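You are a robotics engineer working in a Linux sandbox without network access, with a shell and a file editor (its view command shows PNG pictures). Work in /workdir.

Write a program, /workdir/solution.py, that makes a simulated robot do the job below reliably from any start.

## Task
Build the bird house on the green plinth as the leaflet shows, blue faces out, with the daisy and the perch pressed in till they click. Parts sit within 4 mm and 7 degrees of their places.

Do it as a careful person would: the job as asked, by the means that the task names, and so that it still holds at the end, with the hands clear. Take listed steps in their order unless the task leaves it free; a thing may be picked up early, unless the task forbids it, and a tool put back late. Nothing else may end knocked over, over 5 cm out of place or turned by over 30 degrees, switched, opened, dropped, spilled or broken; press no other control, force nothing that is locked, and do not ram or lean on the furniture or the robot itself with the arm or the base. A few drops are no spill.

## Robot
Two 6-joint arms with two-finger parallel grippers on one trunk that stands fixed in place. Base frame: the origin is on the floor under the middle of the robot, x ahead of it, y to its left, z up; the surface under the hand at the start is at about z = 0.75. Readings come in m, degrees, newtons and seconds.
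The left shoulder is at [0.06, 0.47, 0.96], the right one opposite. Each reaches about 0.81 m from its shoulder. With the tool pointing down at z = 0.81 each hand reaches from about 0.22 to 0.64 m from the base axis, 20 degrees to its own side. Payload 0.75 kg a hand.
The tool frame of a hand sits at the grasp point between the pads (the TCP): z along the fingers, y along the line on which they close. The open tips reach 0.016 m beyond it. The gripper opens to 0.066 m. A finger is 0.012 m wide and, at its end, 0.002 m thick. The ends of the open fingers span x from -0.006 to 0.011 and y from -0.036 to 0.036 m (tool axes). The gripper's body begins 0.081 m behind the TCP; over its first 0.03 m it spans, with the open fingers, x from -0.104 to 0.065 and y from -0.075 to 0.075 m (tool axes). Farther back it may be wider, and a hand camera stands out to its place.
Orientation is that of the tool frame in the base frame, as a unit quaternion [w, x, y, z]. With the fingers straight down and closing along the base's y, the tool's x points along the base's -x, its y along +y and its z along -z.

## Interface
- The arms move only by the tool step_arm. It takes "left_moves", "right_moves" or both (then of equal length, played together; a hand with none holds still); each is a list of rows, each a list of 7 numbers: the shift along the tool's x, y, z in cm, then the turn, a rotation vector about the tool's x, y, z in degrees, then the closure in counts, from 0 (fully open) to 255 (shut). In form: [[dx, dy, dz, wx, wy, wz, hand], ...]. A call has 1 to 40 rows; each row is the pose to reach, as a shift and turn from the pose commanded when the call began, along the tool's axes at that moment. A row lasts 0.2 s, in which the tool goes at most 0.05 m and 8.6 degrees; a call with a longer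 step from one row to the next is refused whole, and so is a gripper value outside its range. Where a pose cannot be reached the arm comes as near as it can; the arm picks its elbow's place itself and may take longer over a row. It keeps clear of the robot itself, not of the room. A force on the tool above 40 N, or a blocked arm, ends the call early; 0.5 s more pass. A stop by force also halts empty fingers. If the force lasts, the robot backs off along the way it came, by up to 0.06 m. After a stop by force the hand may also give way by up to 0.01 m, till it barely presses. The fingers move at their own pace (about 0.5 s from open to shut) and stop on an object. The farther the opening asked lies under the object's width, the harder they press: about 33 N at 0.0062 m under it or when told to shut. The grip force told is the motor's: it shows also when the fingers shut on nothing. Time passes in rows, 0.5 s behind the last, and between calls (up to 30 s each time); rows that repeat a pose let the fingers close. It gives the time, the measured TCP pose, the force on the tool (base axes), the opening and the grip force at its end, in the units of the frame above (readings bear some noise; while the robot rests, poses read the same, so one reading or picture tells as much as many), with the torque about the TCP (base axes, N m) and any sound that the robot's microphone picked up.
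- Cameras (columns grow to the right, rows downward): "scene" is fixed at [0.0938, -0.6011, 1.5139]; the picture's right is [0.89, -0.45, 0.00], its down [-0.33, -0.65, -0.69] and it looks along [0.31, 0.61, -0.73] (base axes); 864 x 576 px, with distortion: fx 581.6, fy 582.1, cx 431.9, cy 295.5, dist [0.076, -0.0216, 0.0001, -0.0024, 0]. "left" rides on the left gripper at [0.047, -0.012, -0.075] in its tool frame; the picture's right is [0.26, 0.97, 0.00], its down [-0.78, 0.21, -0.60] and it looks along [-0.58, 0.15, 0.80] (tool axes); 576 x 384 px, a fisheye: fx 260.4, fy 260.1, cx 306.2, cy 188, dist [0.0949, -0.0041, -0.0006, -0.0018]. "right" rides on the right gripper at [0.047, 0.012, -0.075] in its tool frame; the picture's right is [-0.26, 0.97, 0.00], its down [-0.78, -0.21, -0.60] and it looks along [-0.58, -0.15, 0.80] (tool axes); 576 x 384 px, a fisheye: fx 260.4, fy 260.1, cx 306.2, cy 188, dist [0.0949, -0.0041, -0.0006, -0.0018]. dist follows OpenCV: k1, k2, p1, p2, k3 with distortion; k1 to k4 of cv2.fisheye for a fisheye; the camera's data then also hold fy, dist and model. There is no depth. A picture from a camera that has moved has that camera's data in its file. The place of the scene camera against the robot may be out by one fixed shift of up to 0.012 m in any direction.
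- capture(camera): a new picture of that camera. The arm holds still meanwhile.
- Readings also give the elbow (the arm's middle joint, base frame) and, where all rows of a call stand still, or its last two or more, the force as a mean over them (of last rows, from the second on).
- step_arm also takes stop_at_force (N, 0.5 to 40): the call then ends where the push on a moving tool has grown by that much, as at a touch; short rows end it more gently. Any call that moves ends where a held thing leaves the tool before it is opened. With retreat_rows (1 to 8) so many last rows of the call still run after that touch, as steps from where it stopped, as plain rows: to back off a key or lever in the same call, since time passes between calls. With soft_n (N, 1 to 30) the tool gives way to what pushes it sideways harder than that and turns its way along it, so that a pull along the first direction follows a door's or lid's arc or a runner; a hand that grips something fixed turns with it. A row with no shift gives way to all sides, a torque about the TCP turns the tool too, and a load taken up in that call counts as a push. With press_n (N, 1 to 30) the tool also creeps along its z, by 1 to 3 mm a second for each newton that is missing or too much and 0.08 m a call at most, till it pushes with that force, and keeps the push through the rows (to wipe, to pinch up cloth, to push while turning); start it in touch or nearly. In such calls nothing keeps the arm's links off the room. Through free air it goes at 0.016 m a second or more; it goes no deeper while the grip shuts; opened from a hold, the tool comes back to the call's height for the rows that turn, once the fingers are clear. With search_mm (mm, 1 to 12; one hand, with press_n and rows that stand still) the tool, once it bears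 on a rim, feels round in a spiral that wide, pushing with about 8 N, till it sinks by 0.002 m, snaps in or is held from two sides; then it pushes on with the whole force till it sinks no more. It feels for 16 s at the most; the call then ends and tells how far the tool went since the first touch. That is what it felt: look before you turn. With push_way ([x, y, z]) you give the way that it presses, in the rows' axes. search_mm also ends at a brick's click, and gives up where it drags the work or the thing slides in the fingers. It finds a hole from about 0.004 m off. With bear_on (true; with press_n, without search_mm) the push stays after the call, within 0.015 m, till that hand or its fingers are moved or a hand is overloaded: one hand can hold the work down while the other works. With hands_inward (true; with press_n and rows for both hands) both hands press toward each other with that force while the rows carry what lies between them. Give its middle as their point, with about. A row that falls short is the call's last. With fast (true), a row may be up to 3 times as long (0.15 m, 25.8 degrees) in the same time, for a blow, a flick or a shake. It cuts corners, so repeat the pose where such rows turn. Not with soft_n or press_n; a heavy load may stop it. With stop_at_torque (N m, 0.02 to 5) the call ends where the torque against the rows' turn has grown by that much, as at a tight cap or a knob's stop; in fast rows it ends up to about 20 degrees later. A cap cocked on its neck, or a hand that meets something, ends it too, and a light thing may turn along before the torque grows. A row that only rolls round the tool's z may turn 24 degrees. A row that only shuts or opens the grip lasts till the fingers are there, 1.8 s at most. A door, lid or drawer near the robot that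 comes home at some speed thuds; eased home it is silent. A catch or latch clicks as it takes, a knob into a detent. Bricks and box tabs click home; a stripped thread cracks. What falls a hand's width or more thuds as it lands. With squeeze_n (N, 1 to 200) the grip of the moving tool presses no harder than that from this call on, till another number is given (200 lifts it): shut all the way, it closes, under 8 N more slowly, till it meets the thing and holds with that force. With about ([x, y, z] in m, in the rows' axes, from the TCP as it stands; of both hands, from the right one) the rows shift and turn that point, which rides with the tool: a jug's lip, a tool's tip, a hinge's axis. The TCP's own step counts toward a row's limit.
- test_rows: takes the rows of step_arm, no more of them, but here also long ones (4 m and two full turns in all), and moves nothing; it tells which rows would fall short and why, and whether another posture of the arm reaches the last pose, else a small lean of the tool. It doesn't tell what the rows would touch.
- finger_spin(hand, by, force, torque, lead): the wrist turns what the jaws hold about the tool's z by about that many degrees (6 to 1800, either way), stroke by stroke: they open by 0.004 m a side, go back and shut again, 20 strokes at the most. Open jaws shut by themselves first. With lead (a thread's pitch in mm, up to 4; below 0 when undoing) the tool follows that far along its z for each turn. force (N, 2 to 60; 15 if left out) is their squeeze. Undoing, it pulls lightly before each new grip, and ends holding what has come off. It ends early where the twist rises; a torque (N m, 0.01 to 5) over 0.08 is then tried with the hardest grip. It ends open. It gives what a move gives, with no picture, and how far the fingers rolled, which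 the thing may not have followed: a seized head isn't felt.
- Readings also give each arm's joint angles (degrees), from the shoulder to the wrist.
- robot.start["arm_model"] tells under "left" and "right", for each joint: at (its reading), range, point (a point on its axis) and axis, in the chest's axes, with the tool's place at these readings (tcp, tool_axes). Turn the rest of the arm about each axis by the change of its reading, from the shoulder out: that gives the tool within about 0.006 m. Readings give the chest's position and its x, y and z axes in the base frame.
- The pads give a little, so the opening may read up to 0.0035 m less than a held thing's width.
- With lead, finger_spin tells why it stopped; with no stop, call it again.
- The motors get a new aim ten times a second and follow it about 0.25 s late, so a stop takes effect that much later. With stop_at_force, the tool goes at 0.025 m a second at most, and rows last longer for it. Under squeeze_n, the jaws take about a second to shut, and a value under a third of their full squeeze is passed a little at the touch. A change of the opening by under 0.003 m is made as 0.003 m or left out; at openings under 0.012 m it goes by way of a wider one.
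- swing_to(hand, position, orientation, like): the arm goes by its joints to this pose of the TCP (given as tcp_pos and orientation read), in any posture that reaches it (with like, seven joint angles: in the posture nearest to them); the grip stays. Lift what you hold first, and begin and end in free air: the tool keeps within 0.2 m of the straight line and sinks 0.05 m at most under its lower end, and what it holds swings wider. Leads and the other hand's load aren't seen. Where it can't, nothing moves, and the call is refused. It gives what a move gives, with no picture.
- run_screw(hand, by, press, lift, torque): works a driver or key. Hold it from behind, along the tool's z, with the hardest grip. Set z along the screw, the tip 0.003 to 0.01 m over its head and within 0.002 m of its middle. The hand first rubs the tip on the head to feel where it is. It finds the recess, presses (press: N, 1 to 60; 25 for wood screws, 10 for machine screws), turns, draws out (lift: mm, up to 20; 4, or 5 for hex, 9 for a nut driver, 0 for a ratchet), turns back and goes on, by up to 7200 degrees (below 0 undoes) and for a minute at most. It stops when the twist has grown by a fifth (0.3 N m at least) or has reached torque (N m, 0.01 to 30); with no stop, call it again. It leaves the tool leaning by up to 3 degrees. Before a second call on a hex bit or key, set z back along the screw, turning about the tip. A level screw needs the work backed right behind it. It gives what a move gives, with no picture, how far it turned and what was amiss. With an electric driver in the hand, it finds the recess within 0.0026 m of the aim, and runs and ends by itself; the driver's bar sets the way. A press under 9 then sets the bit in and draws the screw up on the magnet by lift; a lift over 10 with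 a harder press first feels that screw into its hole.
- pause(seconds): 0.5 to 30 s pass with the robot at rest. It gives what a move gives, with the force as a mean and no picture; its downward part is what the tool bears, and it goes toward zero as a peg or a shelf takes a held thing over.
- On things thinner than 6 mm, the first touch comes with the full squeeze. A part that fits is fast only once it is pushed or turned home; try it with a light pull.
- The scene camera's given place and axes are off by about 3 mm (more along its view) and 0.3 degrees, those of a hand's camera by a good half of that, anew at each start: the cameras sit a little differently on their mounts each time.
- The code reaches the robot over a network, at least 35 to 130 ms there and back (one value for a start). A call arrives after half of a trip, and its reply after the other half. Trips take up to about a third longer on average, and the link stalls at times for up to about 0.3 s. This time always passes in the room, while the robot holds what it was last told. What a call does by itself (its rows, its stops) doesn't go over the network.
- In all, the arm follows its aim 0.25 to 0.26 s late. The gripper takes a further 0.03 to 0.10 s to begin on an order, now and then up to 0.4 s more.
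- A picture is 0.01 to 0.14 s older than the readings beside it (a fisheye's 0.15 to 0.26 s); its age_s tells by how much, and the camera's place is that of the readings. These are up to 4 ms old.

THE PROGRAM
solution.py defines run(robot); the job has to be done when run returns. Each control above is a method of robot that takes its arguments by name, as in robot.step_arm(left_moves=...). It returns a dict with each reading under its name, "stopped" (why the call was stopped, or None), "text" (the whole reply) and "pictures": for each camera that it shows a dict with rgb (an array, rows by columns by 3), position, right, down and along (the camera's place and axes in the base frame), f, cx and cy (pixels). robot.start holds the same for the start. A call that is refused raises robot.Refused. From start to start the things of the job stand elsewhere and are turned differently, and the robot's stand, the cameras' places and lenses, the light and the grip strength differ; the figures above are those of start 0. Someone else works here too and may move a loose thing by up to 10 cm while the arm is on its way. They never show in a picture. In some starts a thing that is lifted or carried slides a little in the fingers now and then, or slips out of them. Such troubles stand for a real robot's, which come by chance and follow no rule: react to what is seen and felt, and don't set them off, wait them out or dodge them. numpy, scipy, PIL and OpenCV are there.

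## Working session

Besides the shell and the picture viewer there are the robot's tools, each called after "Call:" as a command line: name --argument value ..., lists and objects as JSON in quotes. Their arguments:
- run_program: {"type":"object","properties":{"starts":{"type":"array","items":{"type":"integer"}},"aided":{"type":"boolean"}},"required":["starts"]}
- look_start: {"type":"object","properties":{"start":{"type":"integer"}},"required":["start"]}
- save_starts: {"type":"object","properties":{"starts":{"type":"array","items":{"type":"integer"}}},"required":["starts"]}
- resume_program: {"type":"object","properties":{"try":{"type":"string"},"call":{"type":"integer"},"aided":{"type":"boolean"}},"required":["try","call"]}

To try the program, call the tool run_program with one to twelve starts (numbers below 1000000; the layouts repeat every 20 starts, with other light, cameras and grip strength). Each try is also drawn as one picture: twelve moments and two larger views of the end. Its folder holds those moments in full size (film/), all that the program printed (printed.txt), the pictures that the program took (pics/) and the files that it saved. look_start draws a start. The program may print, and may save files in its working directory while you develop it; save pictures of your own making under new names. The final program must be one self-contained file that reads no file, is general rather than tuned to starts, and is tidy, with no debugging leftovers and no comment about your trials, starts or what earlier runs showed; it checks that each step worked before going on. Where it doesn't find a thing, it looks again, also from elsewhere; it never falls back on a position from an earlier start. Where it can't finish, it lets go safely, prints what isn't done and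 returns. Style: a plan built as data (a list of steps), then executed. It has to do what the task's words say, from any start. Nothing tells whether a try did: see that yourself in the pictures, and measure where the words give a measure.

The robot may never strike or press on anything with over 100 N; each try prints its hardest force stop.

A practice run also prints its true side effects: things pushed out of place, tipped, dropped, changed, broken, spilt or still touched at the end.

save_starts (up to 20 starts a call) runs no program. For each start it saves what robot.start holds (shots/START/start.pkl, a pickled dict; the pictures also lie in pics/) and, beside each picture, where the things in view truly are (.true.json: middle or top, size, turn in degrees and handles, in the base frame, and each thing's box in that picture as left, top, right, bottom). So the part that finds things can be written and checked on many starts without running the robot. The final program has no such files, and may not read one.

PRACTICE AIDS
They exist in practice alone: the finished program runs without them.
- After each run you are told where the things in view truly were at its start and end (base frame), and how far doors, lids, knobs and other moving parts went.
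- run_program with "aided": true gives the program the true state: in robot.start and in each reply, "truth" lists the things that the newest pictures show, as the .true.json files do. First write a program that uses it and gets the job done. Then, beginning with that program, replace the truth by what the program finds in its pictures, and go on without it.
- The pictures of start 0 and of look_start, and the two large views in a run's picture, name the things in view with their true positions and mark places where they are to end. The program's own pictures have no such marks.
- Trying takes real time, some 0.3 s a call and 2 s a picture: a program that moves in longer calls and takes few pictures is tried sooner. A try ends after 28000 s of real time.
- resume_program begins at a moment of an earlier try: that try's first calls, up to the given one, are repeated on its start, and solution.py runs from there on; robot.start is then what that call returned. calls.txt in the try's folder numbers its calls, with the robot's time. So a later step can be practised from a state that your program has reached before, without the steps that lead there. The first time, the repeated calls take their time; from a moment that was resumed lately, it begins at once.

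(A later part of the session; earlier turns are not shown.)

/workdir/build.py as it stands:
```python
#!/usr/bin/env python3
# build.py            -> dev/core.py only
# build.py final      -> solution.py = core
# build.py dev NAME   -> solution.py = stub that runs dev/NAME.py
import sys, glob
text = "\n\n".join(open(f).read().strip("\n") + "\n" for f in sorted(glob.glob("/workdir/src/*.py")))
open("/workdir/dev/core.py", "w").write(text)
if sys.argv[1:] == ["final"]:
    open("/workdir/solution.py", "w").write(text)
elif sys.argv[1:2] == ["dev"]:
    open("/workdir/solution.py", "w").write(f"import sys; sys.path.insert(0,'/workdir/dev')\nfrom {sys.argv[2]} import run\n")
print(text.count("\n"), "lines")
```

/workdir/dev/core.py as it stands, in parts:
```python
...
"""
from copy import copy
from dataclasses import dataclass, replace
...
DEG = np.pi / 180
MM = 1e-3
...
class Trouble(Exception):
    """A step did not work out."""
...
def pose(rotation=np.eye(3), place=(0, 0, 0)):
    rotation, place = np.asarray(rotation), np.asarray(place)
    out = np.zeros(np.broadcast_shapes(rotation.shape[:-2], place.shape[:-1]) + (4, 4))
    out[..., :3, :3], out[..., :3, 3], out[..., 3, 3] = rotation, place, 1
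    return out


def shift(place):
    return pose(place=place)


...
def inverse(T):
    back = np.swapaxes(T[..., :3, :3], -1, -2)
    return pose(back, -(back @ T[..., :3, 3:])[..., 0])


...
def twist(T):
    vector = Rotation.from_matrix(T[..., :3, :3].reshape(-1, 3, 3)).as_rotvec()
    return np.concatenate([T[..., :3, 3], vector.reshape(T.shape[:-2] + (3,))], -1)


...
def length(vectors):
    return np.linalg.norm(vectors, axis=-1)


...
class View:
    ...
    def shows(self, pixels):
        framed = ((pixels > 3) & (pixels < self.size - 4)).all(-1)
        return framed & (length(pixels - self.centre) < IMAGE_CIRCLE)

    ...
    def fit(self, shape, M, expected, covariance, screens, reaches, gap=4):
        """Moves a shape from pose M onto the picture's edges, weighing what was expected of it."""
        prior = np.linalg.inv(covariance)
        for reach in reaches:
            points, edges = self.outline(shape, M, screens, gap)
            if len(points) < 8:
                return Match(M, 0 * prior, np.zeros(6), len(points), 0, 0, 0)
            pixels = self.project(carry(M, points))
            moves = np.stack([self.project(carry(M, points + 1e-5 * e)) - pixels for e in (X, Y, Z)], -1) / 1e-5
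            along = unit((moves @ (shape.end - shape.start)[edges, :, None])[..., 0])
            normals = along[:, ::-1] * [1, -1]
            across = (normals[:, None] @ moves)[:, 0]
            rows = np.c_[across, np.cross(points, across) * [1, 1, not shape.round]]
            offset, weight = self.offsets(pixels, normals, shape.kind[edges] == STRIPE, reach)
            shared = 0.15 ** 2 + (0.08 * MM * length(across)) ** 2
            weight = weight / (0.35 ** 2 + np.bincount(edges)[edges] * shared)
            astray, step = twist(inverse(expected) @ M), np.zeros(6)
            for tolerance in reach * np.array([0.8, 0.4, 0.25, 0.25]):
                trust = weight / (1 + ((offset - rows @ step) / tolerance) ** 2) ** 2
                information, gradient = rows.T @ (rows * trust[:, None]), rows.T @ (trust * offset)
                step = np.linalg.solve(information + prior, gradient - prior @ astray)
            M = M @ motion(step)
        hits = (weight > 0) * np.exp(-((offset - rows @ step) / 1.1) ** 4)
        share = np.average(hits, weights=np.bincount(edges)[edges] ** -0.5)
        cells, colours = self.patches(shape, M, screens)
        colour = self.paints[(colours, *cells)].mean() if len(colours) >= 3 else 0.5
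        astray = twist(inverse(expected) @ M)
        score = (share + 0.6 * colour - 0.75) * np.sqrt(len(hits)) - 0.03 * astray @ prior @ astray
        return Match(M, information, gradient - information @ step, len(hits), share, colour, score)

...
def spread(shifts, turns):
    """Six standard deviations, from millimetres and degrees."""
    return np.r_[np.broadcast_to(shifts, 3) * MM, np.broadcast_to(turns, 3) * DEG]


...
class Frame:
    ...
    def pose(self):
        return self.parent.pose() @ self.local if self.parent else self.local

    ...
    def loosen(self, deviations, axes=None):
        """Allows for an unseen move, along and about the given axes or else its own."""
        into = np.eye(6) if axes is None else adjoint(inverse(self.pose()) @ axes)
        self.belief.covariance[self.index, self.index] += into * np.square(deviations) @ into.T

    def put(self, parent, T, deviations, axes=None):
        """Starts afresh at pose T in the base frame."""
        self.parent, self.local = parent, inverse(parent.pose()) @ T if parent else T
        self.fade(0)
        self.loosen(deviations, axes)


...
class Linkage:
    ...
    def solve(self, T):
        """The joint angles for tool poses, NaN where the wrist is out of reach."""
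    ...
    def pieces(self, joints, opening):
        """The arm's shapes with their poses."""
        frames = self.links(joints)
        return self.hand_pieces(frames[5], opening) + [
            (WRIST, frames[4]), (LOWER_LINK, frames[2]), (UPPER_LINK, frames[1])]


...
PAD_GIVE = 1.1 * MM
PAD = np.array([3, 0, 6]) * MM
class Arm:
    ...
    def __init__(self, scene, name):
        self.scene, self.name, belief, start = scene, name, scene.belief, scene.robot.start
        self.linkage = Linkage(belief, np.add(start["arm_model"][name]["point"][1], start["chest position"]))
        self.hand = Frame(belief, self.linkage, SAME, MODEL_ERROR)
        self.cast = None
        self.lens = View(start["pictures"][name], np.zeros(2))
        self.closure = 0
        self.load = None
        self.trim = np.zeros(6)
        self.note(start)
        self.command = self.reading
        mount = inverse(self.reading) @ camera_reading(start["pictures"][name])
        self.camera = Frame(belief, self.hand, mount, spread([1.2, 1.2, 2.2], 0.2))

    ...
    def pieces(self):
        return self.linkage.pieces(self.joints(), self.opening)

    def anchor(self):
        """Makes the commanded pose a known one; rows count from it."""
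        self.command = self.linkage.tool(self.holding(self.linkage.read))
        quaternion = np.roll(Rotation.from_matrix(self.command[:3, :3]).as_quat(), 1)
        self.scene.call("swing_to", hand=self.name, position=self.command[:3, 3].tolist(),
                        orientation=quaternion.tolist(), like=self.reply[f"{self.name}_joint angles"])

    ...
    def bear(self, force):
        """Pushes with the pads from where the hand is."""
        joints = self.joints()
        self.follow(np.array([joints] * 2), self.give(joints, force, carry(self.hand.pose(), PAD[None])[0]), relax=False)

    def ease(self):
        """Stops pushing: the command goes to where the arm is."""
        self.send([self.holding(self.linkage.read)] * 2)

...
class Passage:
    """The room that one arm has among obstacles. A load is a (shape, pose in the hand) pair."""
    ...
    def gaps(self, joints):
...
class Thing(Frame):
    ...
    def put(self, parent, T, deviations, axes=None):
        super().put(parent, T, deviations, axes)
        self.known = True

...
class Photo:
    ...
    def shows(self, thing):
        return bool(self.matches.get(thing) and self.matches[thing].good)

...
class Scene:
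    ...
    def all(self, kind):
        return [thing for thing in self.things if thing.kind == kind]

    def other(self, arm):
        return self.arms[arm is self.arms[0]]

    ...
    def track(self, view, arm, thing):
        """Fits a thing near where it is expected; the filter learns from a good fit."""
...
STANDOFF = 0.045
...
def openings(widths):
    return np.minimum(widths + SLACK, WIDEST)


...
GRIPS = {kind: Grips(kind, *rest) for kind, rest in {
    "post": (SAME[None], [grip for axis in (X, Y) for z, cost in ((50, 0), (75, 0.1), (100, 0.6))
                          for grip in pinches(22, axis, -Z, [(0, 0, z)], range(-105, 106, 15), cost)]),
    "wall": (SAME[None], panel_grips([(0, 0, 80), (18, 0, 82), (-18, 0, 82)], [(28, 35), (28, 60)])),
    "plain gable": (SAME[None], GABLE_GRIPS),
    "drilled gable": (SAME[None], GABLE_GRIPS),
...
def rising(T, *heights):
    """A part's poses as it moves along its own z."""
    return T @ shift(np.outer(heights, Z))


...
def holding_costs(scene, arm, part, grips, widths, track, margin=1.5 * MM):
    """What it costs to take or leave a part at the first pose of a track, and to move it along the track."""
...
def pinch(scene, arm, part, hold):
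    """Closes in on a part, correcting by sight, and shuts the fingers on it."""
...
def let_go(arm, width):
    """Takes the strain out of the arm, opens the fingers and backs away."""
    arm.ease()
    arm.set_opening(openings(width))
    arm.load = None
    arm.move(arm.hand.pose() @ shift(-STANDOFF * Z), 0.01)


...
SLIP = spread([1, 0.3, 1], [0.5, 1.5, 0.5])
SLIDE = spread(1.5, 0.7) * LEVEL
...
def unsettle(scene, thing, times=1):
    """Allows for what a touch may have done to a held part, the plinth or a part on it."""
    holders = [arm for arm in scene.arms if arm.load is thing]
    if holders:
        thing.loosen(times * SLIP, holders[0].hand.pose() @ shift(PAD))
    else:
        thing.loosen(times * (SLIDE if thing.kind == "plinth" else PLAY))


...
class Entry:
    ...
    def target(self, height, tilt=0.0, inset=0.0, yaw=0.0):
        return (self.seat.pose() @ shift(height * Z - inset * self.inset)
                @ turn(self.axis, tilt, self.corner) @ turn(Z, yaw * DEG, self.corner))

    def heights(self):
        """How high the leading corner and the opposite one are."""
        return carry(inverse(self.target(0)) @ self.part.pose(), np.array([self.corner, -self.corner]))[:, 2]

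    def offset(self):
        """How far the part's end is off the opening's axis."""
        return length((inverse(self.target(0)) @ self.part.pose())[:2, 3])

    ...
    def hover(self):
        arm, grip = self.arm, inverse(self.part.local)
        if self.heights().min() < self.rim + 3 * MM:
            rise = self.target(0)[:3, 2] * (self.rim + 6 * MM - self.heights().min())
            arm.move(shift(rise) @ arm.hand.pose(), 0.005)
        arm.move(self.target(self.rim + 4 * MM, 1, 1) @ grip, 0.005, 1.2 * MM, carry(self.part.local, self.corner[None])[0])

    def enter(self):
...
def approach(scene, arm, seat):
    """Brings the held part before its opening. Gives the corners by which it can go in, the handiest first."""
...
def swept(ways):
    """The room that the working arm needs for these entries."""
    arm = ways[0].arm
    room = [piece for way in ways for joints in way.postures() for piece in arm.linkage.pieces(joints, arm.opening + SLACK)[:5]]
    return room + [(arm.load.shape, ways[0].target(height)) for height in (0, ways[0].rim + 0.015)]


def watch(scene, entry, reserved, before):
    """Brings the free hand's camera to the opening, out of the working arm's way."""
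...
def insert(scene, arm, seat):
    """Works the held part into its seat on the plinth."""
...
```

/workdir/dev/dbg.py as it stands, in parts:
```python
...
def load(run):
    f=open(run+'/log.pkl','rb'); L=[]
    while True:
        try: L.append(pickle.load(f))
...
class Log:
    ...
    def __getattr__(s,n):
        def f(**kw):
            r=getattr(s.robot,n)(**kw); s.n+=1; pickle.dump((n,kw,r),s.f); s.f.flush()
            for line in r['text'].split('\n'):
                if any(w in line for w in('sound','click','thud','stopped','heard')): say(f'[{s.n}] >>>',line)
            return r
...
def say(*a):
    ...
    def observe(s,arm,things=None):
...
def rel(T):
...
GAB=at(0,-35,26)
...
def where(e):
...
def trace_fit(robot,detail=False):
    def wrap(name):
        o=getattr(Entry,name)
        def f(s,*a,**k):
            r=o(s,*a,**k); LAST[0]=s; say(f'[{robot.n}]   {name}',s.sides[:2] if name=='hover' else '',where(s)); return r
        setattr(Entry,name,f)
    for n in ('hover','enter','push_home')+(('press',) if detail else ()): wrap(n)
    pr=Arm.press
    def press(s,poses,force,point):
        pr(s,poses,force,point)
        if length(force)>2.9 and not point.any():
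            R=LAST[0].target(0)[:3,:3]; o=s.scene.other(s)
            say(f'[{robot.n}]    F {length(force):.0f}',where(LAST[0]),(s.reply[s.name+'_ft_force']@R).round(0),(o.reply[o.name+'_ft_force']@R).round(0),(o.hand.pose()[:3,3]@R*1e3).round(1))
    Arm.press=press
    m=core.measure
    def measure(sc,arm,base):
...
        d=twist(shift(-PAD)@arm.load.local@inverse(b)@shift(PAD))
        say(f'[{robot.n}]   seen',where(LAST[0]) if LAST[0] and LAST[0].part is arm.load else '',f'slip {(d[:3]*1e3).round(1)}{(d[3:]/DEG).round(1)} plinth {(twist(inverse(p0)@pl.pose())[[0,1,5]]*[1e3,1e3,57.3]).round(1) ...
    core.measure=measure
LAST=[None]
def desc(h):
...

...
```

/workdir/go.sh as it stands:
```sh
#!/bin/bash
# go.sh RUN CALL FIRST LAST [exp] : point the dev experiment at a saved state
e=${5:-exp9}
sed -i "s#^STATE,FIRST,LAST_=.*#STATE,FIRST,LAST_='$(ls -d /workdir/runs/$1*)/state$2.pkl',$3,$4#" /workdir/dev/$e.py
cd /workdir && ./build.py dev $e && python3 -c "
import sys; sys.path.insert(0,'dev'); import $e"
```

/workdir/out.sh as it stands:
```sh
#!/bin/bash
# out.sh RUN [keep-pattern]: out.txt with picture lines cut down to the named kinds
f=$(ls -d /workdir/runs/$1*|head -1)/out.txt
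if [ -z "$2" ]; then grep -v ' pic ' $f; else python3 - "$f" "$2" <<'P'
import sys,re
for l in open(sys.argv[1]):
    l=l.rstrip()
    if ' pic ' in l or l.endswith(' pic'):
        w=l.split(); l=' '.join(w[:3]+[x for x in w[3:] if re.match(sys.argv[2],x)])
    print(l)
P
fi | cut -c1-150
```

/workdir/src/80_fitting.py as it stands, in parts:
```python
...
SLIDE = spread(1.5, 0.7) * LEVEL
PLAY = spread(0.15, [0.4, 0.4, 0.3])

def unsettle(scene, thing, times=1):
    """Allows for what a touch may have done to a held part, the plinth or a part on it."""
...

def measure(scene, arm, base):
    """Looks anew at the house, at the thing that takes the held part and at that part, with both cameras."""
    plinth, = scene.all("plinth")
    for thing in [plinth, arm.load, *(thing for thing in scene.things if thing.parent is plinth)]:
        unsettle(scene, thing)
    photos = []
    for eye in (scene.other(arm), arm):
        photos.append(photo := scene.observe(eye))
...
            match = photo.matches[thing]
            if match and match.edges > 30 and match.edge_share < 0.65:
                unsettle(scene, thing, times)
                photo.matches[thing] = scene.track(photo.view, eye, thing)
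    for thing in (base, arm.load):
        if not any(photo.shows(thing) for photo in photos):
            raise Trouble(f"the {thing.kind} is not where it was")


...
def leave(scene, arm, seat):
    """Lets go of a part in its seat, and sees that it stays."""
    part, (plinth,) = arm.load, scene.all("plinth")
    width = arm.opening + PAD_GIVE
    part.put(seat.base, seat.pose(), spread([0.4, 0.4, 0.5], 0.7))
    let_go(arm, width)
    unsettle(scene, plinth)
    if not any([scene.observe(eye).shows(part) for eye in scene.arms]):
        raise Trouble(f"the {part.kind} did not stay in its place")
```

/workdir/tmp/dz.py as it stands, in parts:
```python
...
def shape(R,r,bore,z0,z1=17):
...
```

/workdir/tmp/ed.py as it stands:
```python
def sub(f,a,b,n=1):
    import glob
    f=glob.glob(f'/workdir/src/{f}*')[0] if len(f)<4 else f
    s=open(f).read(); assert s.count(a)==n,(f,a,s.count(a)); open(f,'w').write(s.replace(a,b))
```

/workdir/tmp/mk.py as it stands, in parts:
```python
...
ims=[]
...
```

View /workdir/tmp/v.png

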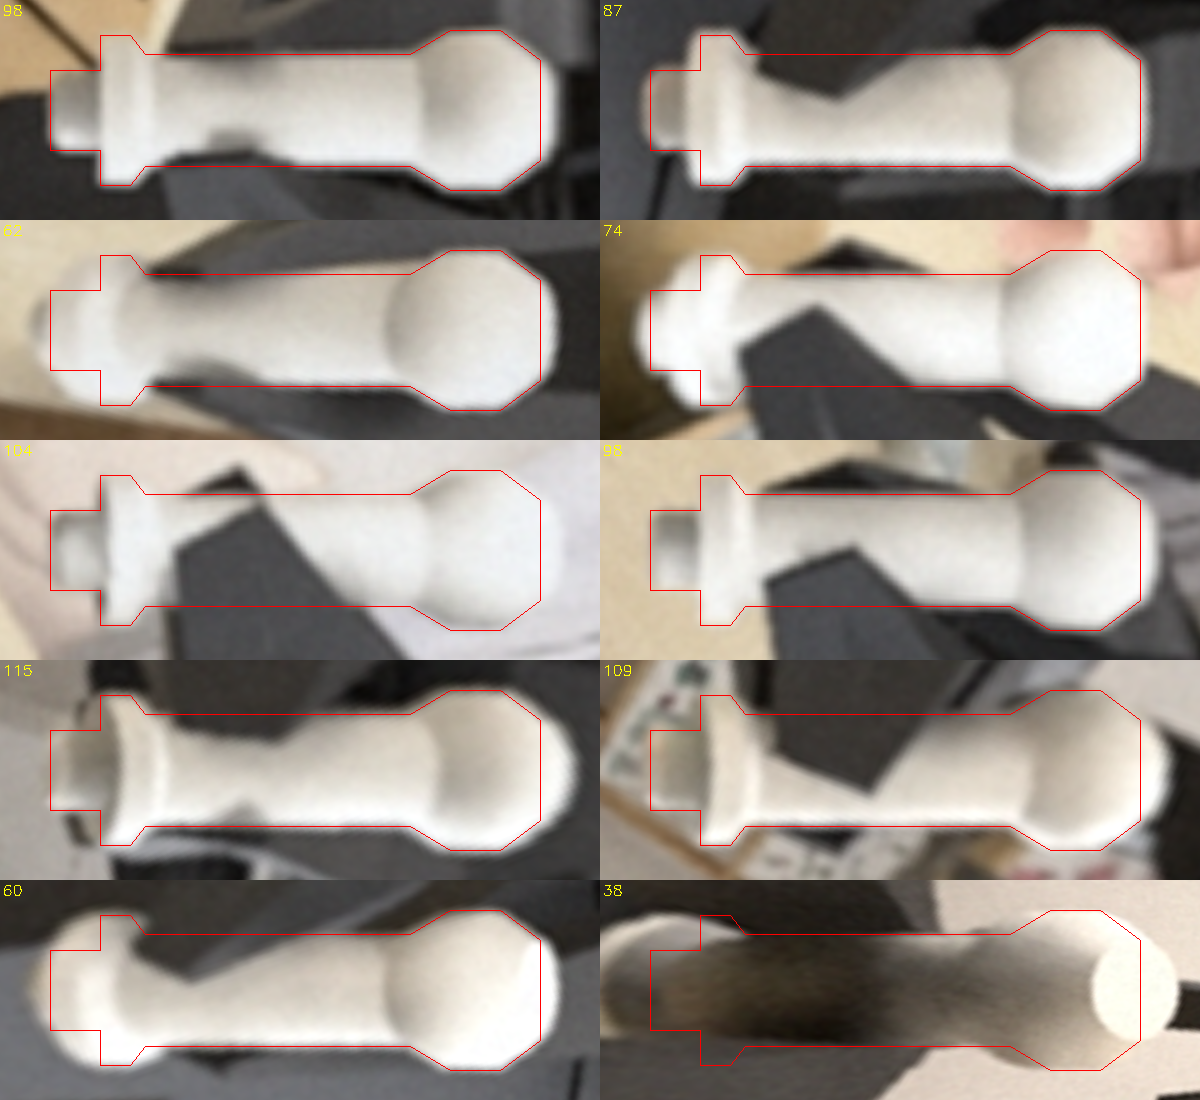

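```bash
cd /workdir && cat > src/82_pressing.py <<'E'
# ---------------------------------------------------------------------------------------- push fits
# The house is too light to stand against the push. So the free hand takes a gable by its top, bears
# down on it and pushes back.

PUSHES = range(6, 31, 3)


def counter(push):
    """The force of the steadying hand against a push."""
    return -24 * Z - 0.45 * push


def steadying(scene, entry):
    """A gable, and a (grip, width) by which the free hand can hold it.

    The robot keeps the arms' commands apart, and these lie well beyond the hands when they push.
    """
    arm, holder, push = entry.arm, scene.other(entry.arm), -24 * entry.target(0)[:3, 2]
    give = arm.give(arm.joints(), push, entry.target(0)[:3, 3])
    reserved = [piece for share in (0, 0.5, 1) for piece in arm.linkage.pieces(arm.joints() + share * give, arm.opening)[:5]]
    options = []
    for gable in scene.all("drilled gable") + scene.all("plain gable"):
        grips = GRIPS[gable.kind]
        costs = holding_costs(scene, holder, gable, grips.poses, grips.widths, gable.pose()[None]) + grips.costs
        for index in zip(*np.nonzero(np.isfinite(costs))):
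            hands, width = gable.pose() @ rising(grips.poses[index], 0, -STANDOFF), grips.widths[index]
            joints = holder.linkage.solve(hands)
            pushing = joints[0] + holder.give(joints[0], counter(push), hands[0, :3, 3])
            if Passage(holder, arm.pieces(), openings(width)).gaps(joints).min() > 0.01:
                gap = Passage(holder, reserved, width).gaps(np.array([joints[0], pushing])).min()
                options.append((costs[index] + 6 * np.exp(-gap / 0.012), gable, (grips.poses[index], width)))
    if not options:
        raise Trouble(f"the {holder.name} hand finds no place to hold the house")
    return min(options, key=lambda option: option[0])[1:]


def press_home(scene, entry):
    """Pushes harder step by step, and tells whether the part was heard to click."""
    arm, holder, (plinth,), heard = entry.arm, scene.other(entry.arm), scene.all("plinth"), scene.clicks
    way, start = -entry.target(0)[:3, 2], entry.heights().mean()

    def push(force):
        arm.press([entry.part.pose() @ shift(-MM * Z)] * 2, force * way, np.zeros(3))

    gable, hold = steadying(scene, entry)
    pinch(scene, holder, gable, hold)
    stand = holder.hand.pose() @ shift(PAD)
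    with suppress(Trouble):
        for force in PUSHES:
            holder.bear(counter(force * way))
            push(force)
            if scene.clicks > heard or start - entry.heights().mean() > 0.022:
                break
        holder.bear(counter(force / 3 * way))
        push(force / 3)
    arm.ease()
    slid = (holder.hand.pose() @ shift(PAD) - stand)[:3, 3] * [1, 1, 0]
    plinth.put(scene.table, shift(slid) @ plinth.pose(), SLIDE)
    let_go(holder, hold[1])
    return scene.clicks > heard


def press_in(scene, arm, seat):
    """Centres the held part in its hole in the gable, and presses it in till it clicks."""
    ways, before, pushes = approach(scene, arm, seat), [], 0

    def look():
        watch(scene, ways[0], swept(ways), before)
        measure(scene, arm, seat.base)

    look()
    for attempt in range(12):
        entry = ways[attempt % len(ways)]
        if attempt % 3 == 0:
            look()
        entry.hover()
        entry.enter()
        measure(scene, arm, seat.base)
        if entry.offset() < (1 + 0.1 * attempt) * MM and entry.heights().max() < entry.rim + MM:
            clicked, pushes = press_home(scene, entry), pushes + 1
            look()
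            if clicked:
                return
            if pushes == 4:
                break
    raise Trouble(f"the {arm.load.kind} does not click in")
E
python3 - <<'E'
import sys; sys.path.insert(0,'tmp')
from ed import sub
sub('00','from copy import copy','from contextlib import suppress\nfrom copy import copy')
sub('30','''            weight = weight / (0.35 ** 2 + np.bincount(edges)[edges] * shared)''','''            alike = len(edges) / 2 if shape.size < 0.04 else np.bincount(edges)[edges]
            weight = weight / (0.35 ** 2 + alike * shared)''')
sub('60','''                self.command = self.reading
                raise Trouble(f"the {self.name} arm was held up: {self.reply['stopped'] or 'out of reach'}")''','''                reason, self.command = self.reply["stopped"] or "out of reach", self.reading
                self.anchor()
                raise Trouble(f"the {self.name} arm was held up: {reason}")''')
sub('80','''        thing.loosen(times * SLIP, holders[0].hand.pose() @ shift(PAD))''','''        lever = np.clip(length(thing.local[:3, 3] - PAD) / 0.05, 0.3, 1)
        thing.loosen(times * lever * SLIP, holders[0].hand.pose() @ shift(PAD))''')
s=open('dev/dbg.py').read()
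s=s.replace("    m=core.measure\n","""    st=core.steadying
    def steadying(sc,e):
        g,h=st(sc,e); say('  steady',g.kind,desc(h)); return g,h
    core.steadying=steadying
    m=core.measure
""",1).replace("('sound','click','thud','stopped','heard')","('sound','click','thud','stopped','heard','out of reach')")
open('dev/dbg.py','w').write(s)
E
./go.sh 029 601 8 10 exp13
```

```text
1908 lines
```

Call:
resume_program --try "029_start0" --call 601 --aided true

```text
start 0: the program crashed; ended at 1204 s after 64 calls; force stops 0; side effects: house perch is still touched; picture: runs/035_start0/film.png
truly, at the start (base frame, m): bird house plinth middle [0.429, 0.044, 0.763], turned -77.0 degrees; grooved post middle [0.388, 0.292, 0.82], turned -84.0 degrees; grooved post middle [0.467, 0.3, 0.82], turned 6.0 degrees; grooved post middle [0.394, 0.227, 0.82], turned -84.0 degrees; grooved post middle [0.474, 0.236, 0.82], turned -174.0 degrees; side wall middle [0.343, 0.408, 0.81], turned -84.0 degrees; side wall middle [0.391, 0.413, 0.81], turned -84.0 degrees; drilled gable middle [0.442, 0.418, 0.841], turned -84.0 degrees; plain gable middle [0.487, 0.423, 0.841], turned -84.0 degrees; picket fence middle [0.438, -0.333, 0.792], turned -90.0 degrees; picket fence middle [0.491, -0.333, 0.792], turned -90.0 degrees; pitched roof middle [0.452, -0.173, 0.809], turned -90.0 degrees; daisy ring middle [0.364, -0.285, 0.767], turned -90.0 degrees; perch peg middle [0.351, -0.373, 0.767], turned 79.0 degrees; parts board middle [0.432, -0.233, 0.761], turned -90.0 degrees; leaflet middle [0.65, -0.19, 0.883], turned -90.0 degrees
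truly, at the end (base frame, m): bird house plinth middle [0.429, 0.048, 0.763], turned -75.0 degrees; grooved post middle [0.505, 0.015, 0.814], turned 105.0 degrees; grooved post middle [0.383, 0.087, 0.814], turned -74.0 degrees; grooved post middle [0.479, 0.113, 0.813], turned -166.0 degrees; grooved post middle [0.409, -0.011, 0.815], turned 15.0 degrees; side wall middle [0.431, 0.1, 0.823], turned -165.0 degrees; side wall middle [0.457, 0.002, 0.824], turned 16.0 degrees; drilled gable middle [0.398, 0.034, 0.863], turned -75.0 degrees; plain gable middle [0.491, 0.065, 0.854], turned 105.0 degrees; picket fence middle [0.437, -0.333, 0.792], turned -90.0 degrees; picket fence middle [0.49, -0.333, 0.792], turned -90.0 degrees; pitched roof middle [0.452, -0.173, 0.809], turned -90.0 degrees; daisy ring middle [0.364, -0.285, 0.767], turned -90.0 degrees; perch peg middle [0.375, 0.03, 0.811], turned -94.0 degrees; parts board middle [0.432, -0.233, 0.761], turned -90.0 degrees; parts board middle [0.423, 0.336, 0.765], turned -84.0 degrees
Traceback (most recent call last):
  File "/workdir/dev/exp13.py", line 11, in run
    (press_in if part.kind in('perch','daisy') else insert)(sc,arm,seat); save(sc,f'state{robot.n}.pkl')
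    ~~~~~~~~~~~~~~~~~~~~~~~~~~~~~~~~~~~~~~~~~~~~~~~~~~~~~~~^^^^^^^^^^^^^
  File "/workdir/dev/core.py", line 1903, in press_in
    look()
    ~~~~^^
  File "/workdir/dev/core.py", line 1891, in look
    measure(scene, arm, seat.base)
    ~~~~~~~^^^^^^^^^^^^^^^^^^^^^^^
  File "/workdir/dev/dbg.py", line 119, in measure
    pl=sc.all('plinth')[0]; b=arm.load.local.copy(); p0=pl.pose(); m(sc,arm,base)
                                                                   ~^^^^^^^^^^^^^
  File "/workdir/dev/core.py", line 1683, in measure
    raise Trouble(f"the {thing.kind} is not where it was")
core.Trouble: the drilled gable is not where it was
```

```bash
cd /workdir && ./out.sh 035 | cut -c1-200
```

```text
[608]   seen  slip [-0.1  0.1  0. ][-0.2 -0.2 -0.3] plinth [ 0.2 -0.  -0.1]
[613]   seen  slip [-0.   0.  -0.1][0.  0.2 0. ] plinth [0.2 0.  0.1]
[618]   hover [1 1] [-2.1 -1.5 4.7][-9.1 9.1 0.1]
[625]   enter  [-0.1 -1. -0.9][0.2 -0.2 -0.2]
[629]   seen [-0. -0.5 0.4][-1.8 -0.2 -0.5] slip [-0.  -0.   0.2][ 0.  -0.4 -0. ] plinth [0.2 0.3 0. ]
  steady plain gable 60deg@[-22.   0. 112.]
[648]    F 6 [-1.5 -2.7 -1.6][-1.5 -0. -0. ] [-1. -0.  5.] [ -4. -23.   9.] [ -84.4 -899.2 -470.9]
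[650]    F 9 [-1.9 -2.9 -3.3][-1.4 -0.2 0.2] [-4.  0.  8.] [ -3. -24.   3.] [ -84.3 -899.1 -470.8]
[652]    F 12 [-1.9 -3.1 -3.8][-1.5 -0.2 0.2] [ 4. -0. 13.] [ -4. -24.   4.] [ -84.2 -899.1 -470.7]
[654] >>> heard: snap
[654]    F 15 [-1.9 -3.5 -6.9][-1.7 -0.4 0.4] [-0.  1. 14.] [ -3. -24.   2.] [ -84.  -899.  -470.7]
[656]    F 5 [-2. -5.3 -6.9][-1.4 -0.5 0.4] [10.  0.  8.] [ -5. -24.   9.] [ -84.3 -899.  -471.8]
```

```bash
cd /workdir && cat > tmp/seq.py <<'E'
import sys,glob; sys.path.insert(0,'dev')
from dbg import *
L=load(glob.glob(f'runs/{sys.argv[1]}*')[0]); base=int(sys.argv[2]); a=sys.argv[3]
for i,(n,kw,r) in enumerate(L):
    if int(sys.argv[4])<=i+base<=int(sys.argv[5]) and a+'_tcp_pos' in r:
        tr={t['name'][:7]:np.round(np.array(t['centre'])*1e3).astype(int).tolist() for t in r.get('truth',[]) if any(k in t['name'] for k in sys.argv[6:])} if n=='capture' else ''
        print(i+base,n[:4],''.join(k[0] for k in kw if 'moves' in k),f"{r['clock']:.0f}",(np.array(r[a+'_tcp_pos'])*1e3).round(1),np.round(r[a+'_ft_force']),np.array(r[a+'_joint angles'])[[0,1,3,4,5,6]],tr)
E
python3 tmp/seq.py 035 601 left 622 665 perch drilled | awk 'NR<9||NR%3==0||NR>22'
```

```text
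622 step l 1136 [376.1  49.2 808.7] [-6.  8.  3.] [ 63.9  42.6  79.4 -35.5  58.3  95.6] 
623 step l 1139 [375.6  48.2 810.5] [-5.  8. -0.] [ 63.1  43.2  76.7 -31.3  60.9  94. ] 
624 step l 1142 [375.9  48.  810. ] [-3.  6.  2.] [ 63.1  43.3  76.6 -31.3  60.8  94.3] 
625 step l 1142 [374.8  47.7 810.5] [-0.  3. -0.] [ 63.2  43.3  76.6 -31.2  61.   94.2] 
626 paus  1144 [374.9  47.5 810.8] [0. 2. 0.] [ 63.2  43.3  76.5 -31.2  61.   94.2] 
628 paus  1147 [375.1  47.2 810.8] [-0.  1. -1.] [ 63.2  43.3  76.5 -31.2  61.   94.2] 
630 step r 1149 [375.1  47.  811.1] [-1.  1.  0.] [ 63.2  43.2  76.4 -31.2  61.   94.2] 
631 step r 1152 [375.   46.8 811.7] [-0.  1.  0.] [ 63.2  43.2  76.4 -31.1  61.   94.2] 
632 step r 1155 [375.   46.5 811.9] [-1.  0.  1.] [ 63.2  43.2  76.4 -31.1  61.   94.2] 
636 step r 1160 [375.1  46.2 812.3] [-1.  0.  1.] [ 63.2  43.2  76.3 -31.1  61.   94.2] 
639 step r 1165 [375.1  46.1 812.5] [-1.  1. -0.] [ 63.2  43.2  76.3 -31.1  61.   94.2] 
643 step r 1170 [375.1  46.  812.7] [ 0.  1. -0.] [ 63.2  43.2  76.3 -31.1  61.   94.2] 
646 step r 1174 [375.1  45.9 812.8] [-0. -0.  1.] [ 63.2  43.2  76.3 -31.1  61.   94.2] 
648 step l 1178 [377.4  46.1 813. ] [-5. -2.  1.] [ 63.   43.2  76.1 -31.1  60.9  93.9] 
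649 step r 1179 [377.5  46.2 813. ] [-5. -3. -1.] [ 63.   43.2  76.1 -31.1  60.9  93.9] 
650 step l 1180 [379.1  46.2 813.2] [-7. -6. -0.] [ 62.8  43.2  76.1 -31.1  60.6  93.9] 
651 step r 1182 [379.2  46.2 813.2] [-8. -6.  0.] [ 62.8  43.2  76.1 -31.2  60.6  93.9] 
652 step l 1183 [379.6  46.3 813.3] [-14.   0.   0.] [ 62.7  43.2  76.  -31.1  60.6  93.9] 
653 step r 1184 [379.8  46.3 813.4] [-15.   0.   0.] [ 62.7  43.3  76.  -31.2  60.7  94. ] 
654 step l 1186 [382.6  47.  813.6] [-14.  -4.  -0.] [ 62.5  43.3  75.9 -31.3  60.5  94. ] 
655 step r 1187 [383.   47.1 813.7] [-14.  -5.   0.] [ 62.4  43.3  75.9 -31.3  60.5  94. ] 
656 step l 1189 [382.7  46.7 815.4] [-10.   8.  -0.] [ 62.4  43.2  75.6 -30.9  61.   93.7] 
657 step l 1190 [382.3  46.4 818.1] [-4.  9. -1.] [ 62.4  43.2  75.1 -30.5  61.7  93.6] 
658 step r 1191 [382.3  46.2 818.4] [-3.  8. -1.] [ 62.4  43.2  75.  -30.5  61.8  93.6] 
659 step r 1192 [382.3  46.  818.6] [-4.  7. -0.] [ 62.4  43.2  74.9 -30.5  61.9  93.6] 
660 step r 1195 [382.4  45.7 818.6] [-5.  7. -1.] [ 62.4  43.2  74.9 -30.4  61.9  93.6] 
661 step r 1200 [382.6  45.4 819. ] [-3.  6.  1.] [ 62.4  43.2  74.7 -30.4  61.9  93.6] 
662 paus  1202 [382.7  45.3 819. ] [-4.  5. -1.] [ 62.4  43.2  74.7 -30.4  62.   93.6] 
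664 paus  1204 [382.7  45.2 819.1] [-2.  5. -0.] [ 62.4  43.2  74.7 -30.4  62.   93.6] 
```

```bash
cd /workdir
python3 - <<'E'
import sys; sys.path.insert(0,'tmp')
from ed import sub
sub('82','''            clicked, pushes = press_home(scene, entry), pushes + 1
            look()
            if clicked:
                return
            if pushes == 4:
                break''','''            if press_home(scene, entry):
                return
            if (pushes := pushes + 1) == 4:
                break
            look()''')
sub('80','PLAY = spread(0.15, [0.4, 0.4, 0.3])','PLAY = spread([0.15, 0.15, 0.6], [0.4, 0.4, 0.3])')
sub('80','''def measure(scene, arm, base):
    """Looks anew at the house, at the thing that takes the held part and at that part, with both cameras."""
    plinth, = scene.all("plinth")
    for thing in [plinth, arm.load, *(thing for thing in scene.things if thing.parent is plinth)]:
        unsettle(scene, thing)
    photos = []
    for eye in (scene.other(arm), arm):
        photos.append(photo := scene.observe(eye))
        for thing, times in product((plinth, base, arm.load), (3, 8)):
            match = photo.matches[thing]
            if match and match.edges > 30 and match.edge_share < 0.65:
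                unsettle(scene, thing, times)
                photo.matches[thing] = scene.track(photo.view, eye, thing)
    for thing in (base, arm.load):
''','''def measure(scene, arm, seat, part):
    """Looks anew at the house, a seat's base and a part, with both cameras."""
    plinth, = scene.all("plinth")
    for thing in dict.fromkeys([plinth, part, *(thing for thing in scene.things if thing.parent is plinth)]):
        unsettle(scene, thing)
    photos = []
    for eye in (scene.other(arm), arm):
        photos.append(photo := scene.observe(eye))
        for thing, times in product(dict.fromkeys([plinth, seat.base, part]), (1, 3, 8)):
            match = photo.matches[thing]
            if match and match.edges > 30 and match.edge_share < 0.65:
                unsettle(scene, thing, times - 1)
                photo.matches[thing] = scene.track(photo.view, eye, thing)
    for thing in (seat.base, part):
''')
for f in('src/80_fitting.py','src/82_pressing.py'):
    s=open(f).read().replace('measure(scene, arm, seat.base)','measure(scene, arm, seat, arm.load)'); open(f,'w').write(s)
sub('80','''    part, (plinth,) = arm.load, scene.all("plinth")
    width = arm.opening + PAD_GIVE
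    part.put(seat.base, seat.pose(), spread([0.4, 0.4, 0.5], 0.7))
    let_go(arm, width)
    unsettle(scene, plinth)
    if not any([scene.observe(eye).shows(part) for eye in scene.arms]):
        raise Trouble(f"the {part.kind} did not stay in its place")''','''    part = arm.load
    part.put(seat.base, seat.pose(), spread(0.4, 0.7))
    let_go(arm, arm.opening + PAD_GIVE)
    measure(scene, arm, seat, part)''')
s=open('dev/dbg.py').read()
a=s.index("    def measure(sc,arm,base):"); b=s.index("    core.measure=measure")
s=s[:a]+'''    def measure(sc,arm,seat,part):
        pl=sc.all('plinth')[0]; b=part.local.copy(); p0=pl.pose(); m(sc,arm,seat,part)
        d=twist(shift(-PAD)@part.local@inverse(b)@shift(PAD))
        say(f'[{robot.n}]   seen',where(LAST[0]) if LAST[0] and LAST[0].part is part else '',f'slip {(d[:3]*1e3).round(1)}{(d[3:]/DEG).round(1)} plinth {(twist(inverse(p0)@pl.pose())[[0,1,5]]*[1e3,1e3,57.3]).round(1)}',rel(inverse(GAB)@seat.base.local) if seat.base is not pl else '')
'''+s[b:]
open('dev/dbg.py','w').write(s)
E
./go.sh 029 601 8 10 exp13
```

```text
1904 lines
```

Call:
resume_program --try "029_start0" --call 601 --aided true

```text
start 0: the program ran to its end; ended at 1380 s after 167 calls; force stops 0; side effects: none; picture: runs/036_start0/film.png
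truly, at the start (base frame, m): bird house plinth middle [0.429, 0.044, 0.763], turned -77.0 degrees; grooved post middle [0.388, 0.292, 0.82], turned -84.0 degrees; grooved post middle [0.467, 0.3, 0.82], turned 6.0 degrees; grooved post middle [0.394, 0.227, 0.82], turned -84.0 degrees; grooved post middle [0.474, 0.236, 0.82], turned -174.0 degrees; side wall middle [0.343, 0.408, 0.81], turned -84.0 degrees; side wall middle [0.391, 0.413, 0.81], turned -84.0 degrees; drilled gable middle [0.442, 0.418, 0.841], turned -84.0 degrees; plain gable middle [0.487, 0.423, 0.841], turned -84.0 degrees; picket fence middle [0.438, -0.333, 0.792], turned -90.0 degrees; picket fence middle [0.491, -0.333, 0.792], turned -90.0 degrees; pitched roof middle [0.452, -0.173, 0.809], turned -90.0 degrees; daisy ring middle [0.364, -0.285, 0.767], turned -90.0 degrees; perch peg middle [0.351, -0.373, 0.767], turned 79.0 degrees; parts board middle [0.432, -0.233, 0.761], turned -90.0 degrees; leaflet middle [0.65, -0.19, 0.883], turned -90.0 degrees
truly, at the end (base frame, m): bird house plinth middle [0.447, 0.051, 0.763], turned -74.0 degrees; grooved post middle [0.523, 0.021, 0.813], turned 106.0 degrees; grooved post middle [0.4, 0.09, 0.813], turned -74.0 degrees; grooved post middle [0.496, 0.117, 0.813], turned -164.0 degrees; grooved post middle [0.427, -0.007, 0.813], turned 16.0 degrees; side wall middle [0.447, 0.104, 0.823], turned -164.0 degrees; side wall middle [0.474, 0.007, 0.823], turned 16.0 degrees; drilled gable middle [0.412, 0.043, 0.854], turned -74.0 degrees; plain gable middle [0.509, 0.07, 0.854], turned 106.0 degrees; picket fence middle [0.437, -0.333, 0.792], turned -90.0 degrees; picket fence middle [0.49, -0.333, 0.792], turned -90.0 degrees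; pitched roof middle [0.453, -0.177, 0.809], turned -89.0 degrees; daisy ring middle [0.406, 0.041, 0.847], turned -74.0 degrees; perch peg middle [0.391, 0.037, 0.802], turned -13.0 degrees; parts board middle [0.432, -0.233, 0.761], turned -90.0 degrees; parts board middle [0.423, 0.336, 0.765], turned -84.0 degrees
```

```bash
cd /workdir && ./out.sh 036 | cut -c1-200
```

```text
[608]   seen  slip [-0.   0.1 -0. ][-0.3 -0.1 -0.4] plinth [ 0.1 -0.  -0.1] [-0.99 -0.46  0.86]mm [-0.07  0.61 -0.27]deg
[613]   seen  slip [-0. -0. -0.][0.  0.3 0. ] plinth [0.2 0.  0. ] [-1.14 -0.62  0.76]mm [-0.06  0.3  -0.26]deg
[614]   hover [1 1] [-1.9 -2.5 3.1][-9.1 9.3 -0.2]
[621]   enter  [0.7 -0.6 -1.7][-0.1 0.4 -0.3]
[625]   seen [-0. -0.5 0.3][-1.9 1.  0.2] slip [-0. -0.  0.][ 0.  -0.5 -0. ] plinth [0.3 0.9 0.1] [-1.02  0.02  1.13]mm [-1.38  0.66  0.04]deg
  steady drilled gable 60deg@[ 22.   0. 112.]
[639]    F 6 [0.3 -0.2 -0.9][-2.  1.4 0. ] [-6. -0.  4.] [ -1. -23.  -4.] [ -78.7 -897.8 -373.8]
[641]    F 9 [0.3 -0.1 -2.1][-2.1 1.7 -0.2] [-5. -0.  9.] [  2. -25.  -6.] [ -78.4 -897.7 -373.5]
[643]    F 12 [0.4 -0.2 -3.9][-2.1 2. -0.3] [ 2. -0. 12.] [  0. -25.  -9.] [ -78.2 -897.7 -373.4]
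[645] >>> heard: snap
[645]    F 15 [0.1 -0.3 -6.2][-2.1 2.6 -0.5] [ 3.  1. 17.] [ -2. -24.  -3.] [ -78.1 -897.5 -373. ]
[647]    F 5 [0.6 -0.2 -6.2][-2.  2.3 -0.5] [11.  0.  8.] [ -1. -24.  -0.] [ -78.4 -897.5 -373.2]
[658]   seen [0.2 -0.1 -5. ][-0.  1.1 -0. ] slip [-0.2 -0.1  0.1][ 0.   0.  -1.1] plinth [-0.   1.4 -0.2] [-1.28  0.22  1.25]mm [ 0.25  0.38 -0.07]deg
final [ 0.17 -0.06  0.04]mm [-0.04  1.06 -0.  ]deg
=== daisy way 4.3 right 20deg@[ 0. -3. 19.] None
in hand vs plan [ 0.08 -0.78  0.7 ]mm [-0.37  0.13  0.1 ]deg 0.0507
[674] cost 3.7
[681]   seen  slip [ 0.   0.1 -0. ][0.9 0.1 0.4] plinth [-1.2  0.9  0.2] [-1.22  0.37  0.66]mm [0.53 0.02 0.08]deg
[686]   seen  slip [-0.   0.  -0.2][-0.   0.6  0. ] plinth [ 0.6 -0.   0.1] [-1.23  0.51  0.37]mm [ 0.69 -0.12  0.1 ]deg
[690]   hover [ 1 -1] [-2.7 1.6 3.2][4.9 5.1 -0.1]
[697]   enter  [0.9 -3. -4.7][-0.1 -0.4 -0.1]
[701]   seen [-0.4 -1.3 -3. ][-2.2 -0.4 -1.2] slip [-0.1 -0.   0.3][ 0.  -0.2 -0. ] plinth [0.2 0.1 0. ] [-0.78  0.7   2.33]mm [-1.08 -1.48  0.07]deg
[705]   hover [-1 -1] [2.4 1.4 3.4][4.9 -4.9 -0.1]
[712]   enter  [-1.5 -1.6 -5.2][0.2 -0. -0.6]
[716]   seen [-0. -1.3 -3.5][-1.  0.  0.9] slip [ 0.1 -0.  -0.2][ 0.1 -0.2  0. ] plinth [-0.2  1.  -0.1] [-0.98  0.59  3.2 ]mm [-1.88 -0.18  0.22]deg
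[721]   hover [ 1 -1] [-2.2 2.4 3.7][5.  5. -0.1]
[728]   enter  [1.7 1.2 -2.9][0.1 -0.3 0.2]
[732]   seen [0.2 -1.1 -3.7][0.1 -0.4 -0.7] slip [-0.1  0.   0.2][ 0.   0.2 -0. ] plinth [-0.2  0.  -0. ] [-1.31  0.57  1.  ]mm [-1.96 -1.23  0.25]deg
  steady plain gable 30deg@[ 22.   0. 112.]
[744]    F 6 [0.2 -1.7 -4.9][0.1 -0.3 -0.9] [-5. -2. 11.] [ -2. -22.  -3.] [ -54.1 -904.6 -470.2]
[746]    F 9 [0.5 -1.8 -5.4][0.1 -0.4 -1. ] [-7. -1. 14.] [ -3. -23.  -6.] [ -53.9 -904.4 -470.4]
[748]    F 12 [0.9 -1.7 -5.8][0.3 -0.4 -1. ] [-8. -4. 19.] [  1. -20.  -3.] [ -53.8 -904.2 -470.6]
[750]    F 15 [0.8 -1.7 -7.3][0.1 -0.3 -1.1] [-6. -2. 20.] [  1. -21.  -5.] [ -53.4 -904.4 -470.8]
[752]    F 18 [0.6 -1.7 -8.3][0. -0.3 -1.1] [-7. -2. 24.] [ -2. -22. -10.] [ -53.2 -904.3 -471.2]
[754] >>> heard: snap
[754] >>> stopped in row 4 (right hand): the arm was blocked (hand on something outside); the commanded pose is now the measured one
[766]   seen [-0.1 -0.4 -4.9][0.2 0. -0.8] slip [-1.  -0.4  0.2][-0.2  0.8 -0. ] plinth [ 3.1 15.2  1.2] [-0.89 -0.04  0.41]mm [ 0.42 -0.2   0.29]deg
final [ 0.01 -0.26  0.17]mm [ 0.19  0.05 -0.84]deg
```

```bash
cd /workdir && python3 tmp/seq.py 036 601 right 742 760 daisy plinth; python3 tmp/seq.py 036 601 left 750 760; python3 - <<'E'
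import sys; sys.path.insert(0,'dev')
from dbg import *
L=load('runs/036_start0')
for i in (752,754): n,kw,r=L[i-601]; print(np.round(kw['right_moves'],2).tolist(), r['right_ft_torque'], r['right_width'])
print([l for l in L[754-601][2]['text'].split('\n') if ':' not in l[:28] or 'stop' in l])
E
python3 tmp/mk.py tmp/v.png 2 0.55 runs/036_start0/end9.png runs/036_start0/film/11*
```

```text
742 step l 1345 [373.   40.7 852.6] [ 0. -1.  1.] [ 73.4  44.9  87.  -93.9  50.4 123.6] 
743 step l 1346 [373.   40.7 852.6] [-0. -1.  1.] [ 73.4  44.9  87.  -93.9  50.4 123.6] 
744 step r 1348 [373.8  40.3 852.9] [-10.  -8.   3.] [ 73.3  44.9  87.  -94.   50.4 123.6] 
745 step l 1349 [374.   40.4 852.9] [-9. -7.  3.] [ 73.2  44.9  87.  -94.   50.3 123.6] 
746 step r 1351 [374.3  40.7 852.9] [-12. -10.   2.] [ 73.2  44.9  87.  -94.1  50.2 123.6] 
747 step l 1352 [374.3  40.8 852.9] [-14.  -9.   2.] [ 73.2  44.9  86.9 -94.   50.2 123.6] 
748 step r 1354 [374.5  41.3 852.9] [-17. -12.   5.] [ 73.1  45.   86.8 -93.9  50.1 123.5] 
749 step l 1355 [374.7  41.4 852.9] [-17. -11.   4.] [ 73.1  45.   86.7 -93.9  50.1 123.4] 
750 step r 1356 [376.   41.6 852.8] [-18. -10.   3.] [ 73.   45.2  86.5 -94.   50.2 123.4] 
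751 step l 1358 [376.2  41.7 852.8] [-18. -10.   3.] [ 73.   45.2  86.4 -94.   50.1 123.4] 
752 step r 1359 [377.   41.7 852.7] [-21. -13.   3.] [ 72.9  45.3  86.4 -94.1  50.2 123.5] 
753 step l 1360 [377.3  41.8 852.7] [-21. -12.   4.] [ 72.9  45.3  86.3 -94.1  50.1 123.5] 
754 step r 1362 [379.8  41.1 852.9] [-2. -1.  1.] [ 72.7  45.4  86.1 -94.1  50.2 123.5] 
755 swin  1363 [379.8  41.  852.9] [-2. -4.  2.] [ 72.7  45.4  86.1 -94.1  50.2 123.5] 
756 step r 1364 [379.7  41.  852.9] [-2. -3. -0.] [ 72.7  45.4  86.1 -94.   50.2 123.4] 
757 step l 1365 [385.4  37.6 853. ] [ 1. -2. -2.] [ 72.1  45.4  86.  -94.1  50.2 123.2] 
758 step l 1366 [385.7  37.6 853.2] [ 2. -2. -1.] [ 72.   45.4  86.  -94.   50.2 123.1] 
759 step l 1368 [386.5  38.2 854. ] [-1. -1. -0.] [ 72.   45.4  85.8 -94.   50.2 123.1] 
760 step r 1370 [386.6  38.  854. ] [-0. -4.  0.] [ 71.9  45.4  85.8 -93.9  50.2 123. ] 
750 step r 1356 [491.3  99.4 894.3] [ 5.  3. 21.] [ 33.1  33.4  78.6  29.5  49.5 122.9] 
751 step l 1358 [491.3  99.6 894.2] [11.  0. 23.] [ 33.1  33.4  78.6  29.5  49.5 123. ] 
752 step r 1359 [491.6  99.7 894.1] [11.  1. 22.] [ 33.1  33.4  78.6  29.4  49.4 123.1] 
753 step l 1360 [491.9 100.1 894. ] [11.  2. 21.] [ 33.1  33.4  78.6  29.2  49.4 123.5] 
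754 step r 1362 [494.  100.  894.1] [ 6. -4.  2.] [ 33.   33.5  78.4  29.4  49.1 123.7] 
755 swin  1363 [494.  100.  894.1] [ 6. -4.  2.] [ 33.   33.5  78.5  29.5  49.1 123.7] 
756 step r 1364 [493.9 100.  894.1] [ 5. -4.  2.] [ 33.   33.5  78.5  29.5  49.1 123.6] 
757 step l 1365 [510.6 106.9 915.2] [-6. -1. -6.] [ 31.3  32.1  77.6  30.6  48.5 124. ] 
758 step l 1366 [518.5 113.5 920.5] [-3. -2. -4.] [ 30.4  31.8  77.2  30.6  48.3 124. ] 
759 step l 1368 [540.2 166.3 997.4] [ 3. -1. -0.] [ 24.3  22.7  79.1  31.1  50.3 124. ] 
760 step r 1370 [540.2 166.3 997.5] [ 2. -1. -0.] [ 24.3  22.7  79.1  31.1  50.3 124. ] 
[[-0.4, -0.87, 0.83, 0.99, -0.3, 0.37, 255.0], [-0.4, -0.87, 0.83, 0.99, -0.3, 0.37, 255.0], [-0.4, -0.87, 0.83, 0.99, -0.3, 0.37, 255.0], [-0.4, -0.87, 0.83, 0.99, -0.3, 0.37, 255.0]] [-0.08, 0.1, -0.24] 0.0507
[[-0.38, -0.88, 0.79, 1.05, -0.25, 0.47, 255.0], [-0.38, -0.88, 0.79, 1.05, -0.25, 0.47, 255.0], [-0.38, -0.88, 0.79, 1.05, -0.25, 0.47, 255.0], [-0.38, -0.88, 0.79, 1.05, -0.25, 0.47, 255.0]] [-0.07, -0.03, 0.08] 0.0507
["right joints allow a turn about the tool's z of: [50.0, -300.0]", 'stops so far: 1', 'stopped in row 4 (right hand): the arm was blocked (hand on something outside); the commanded pose is now the measured one']
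```

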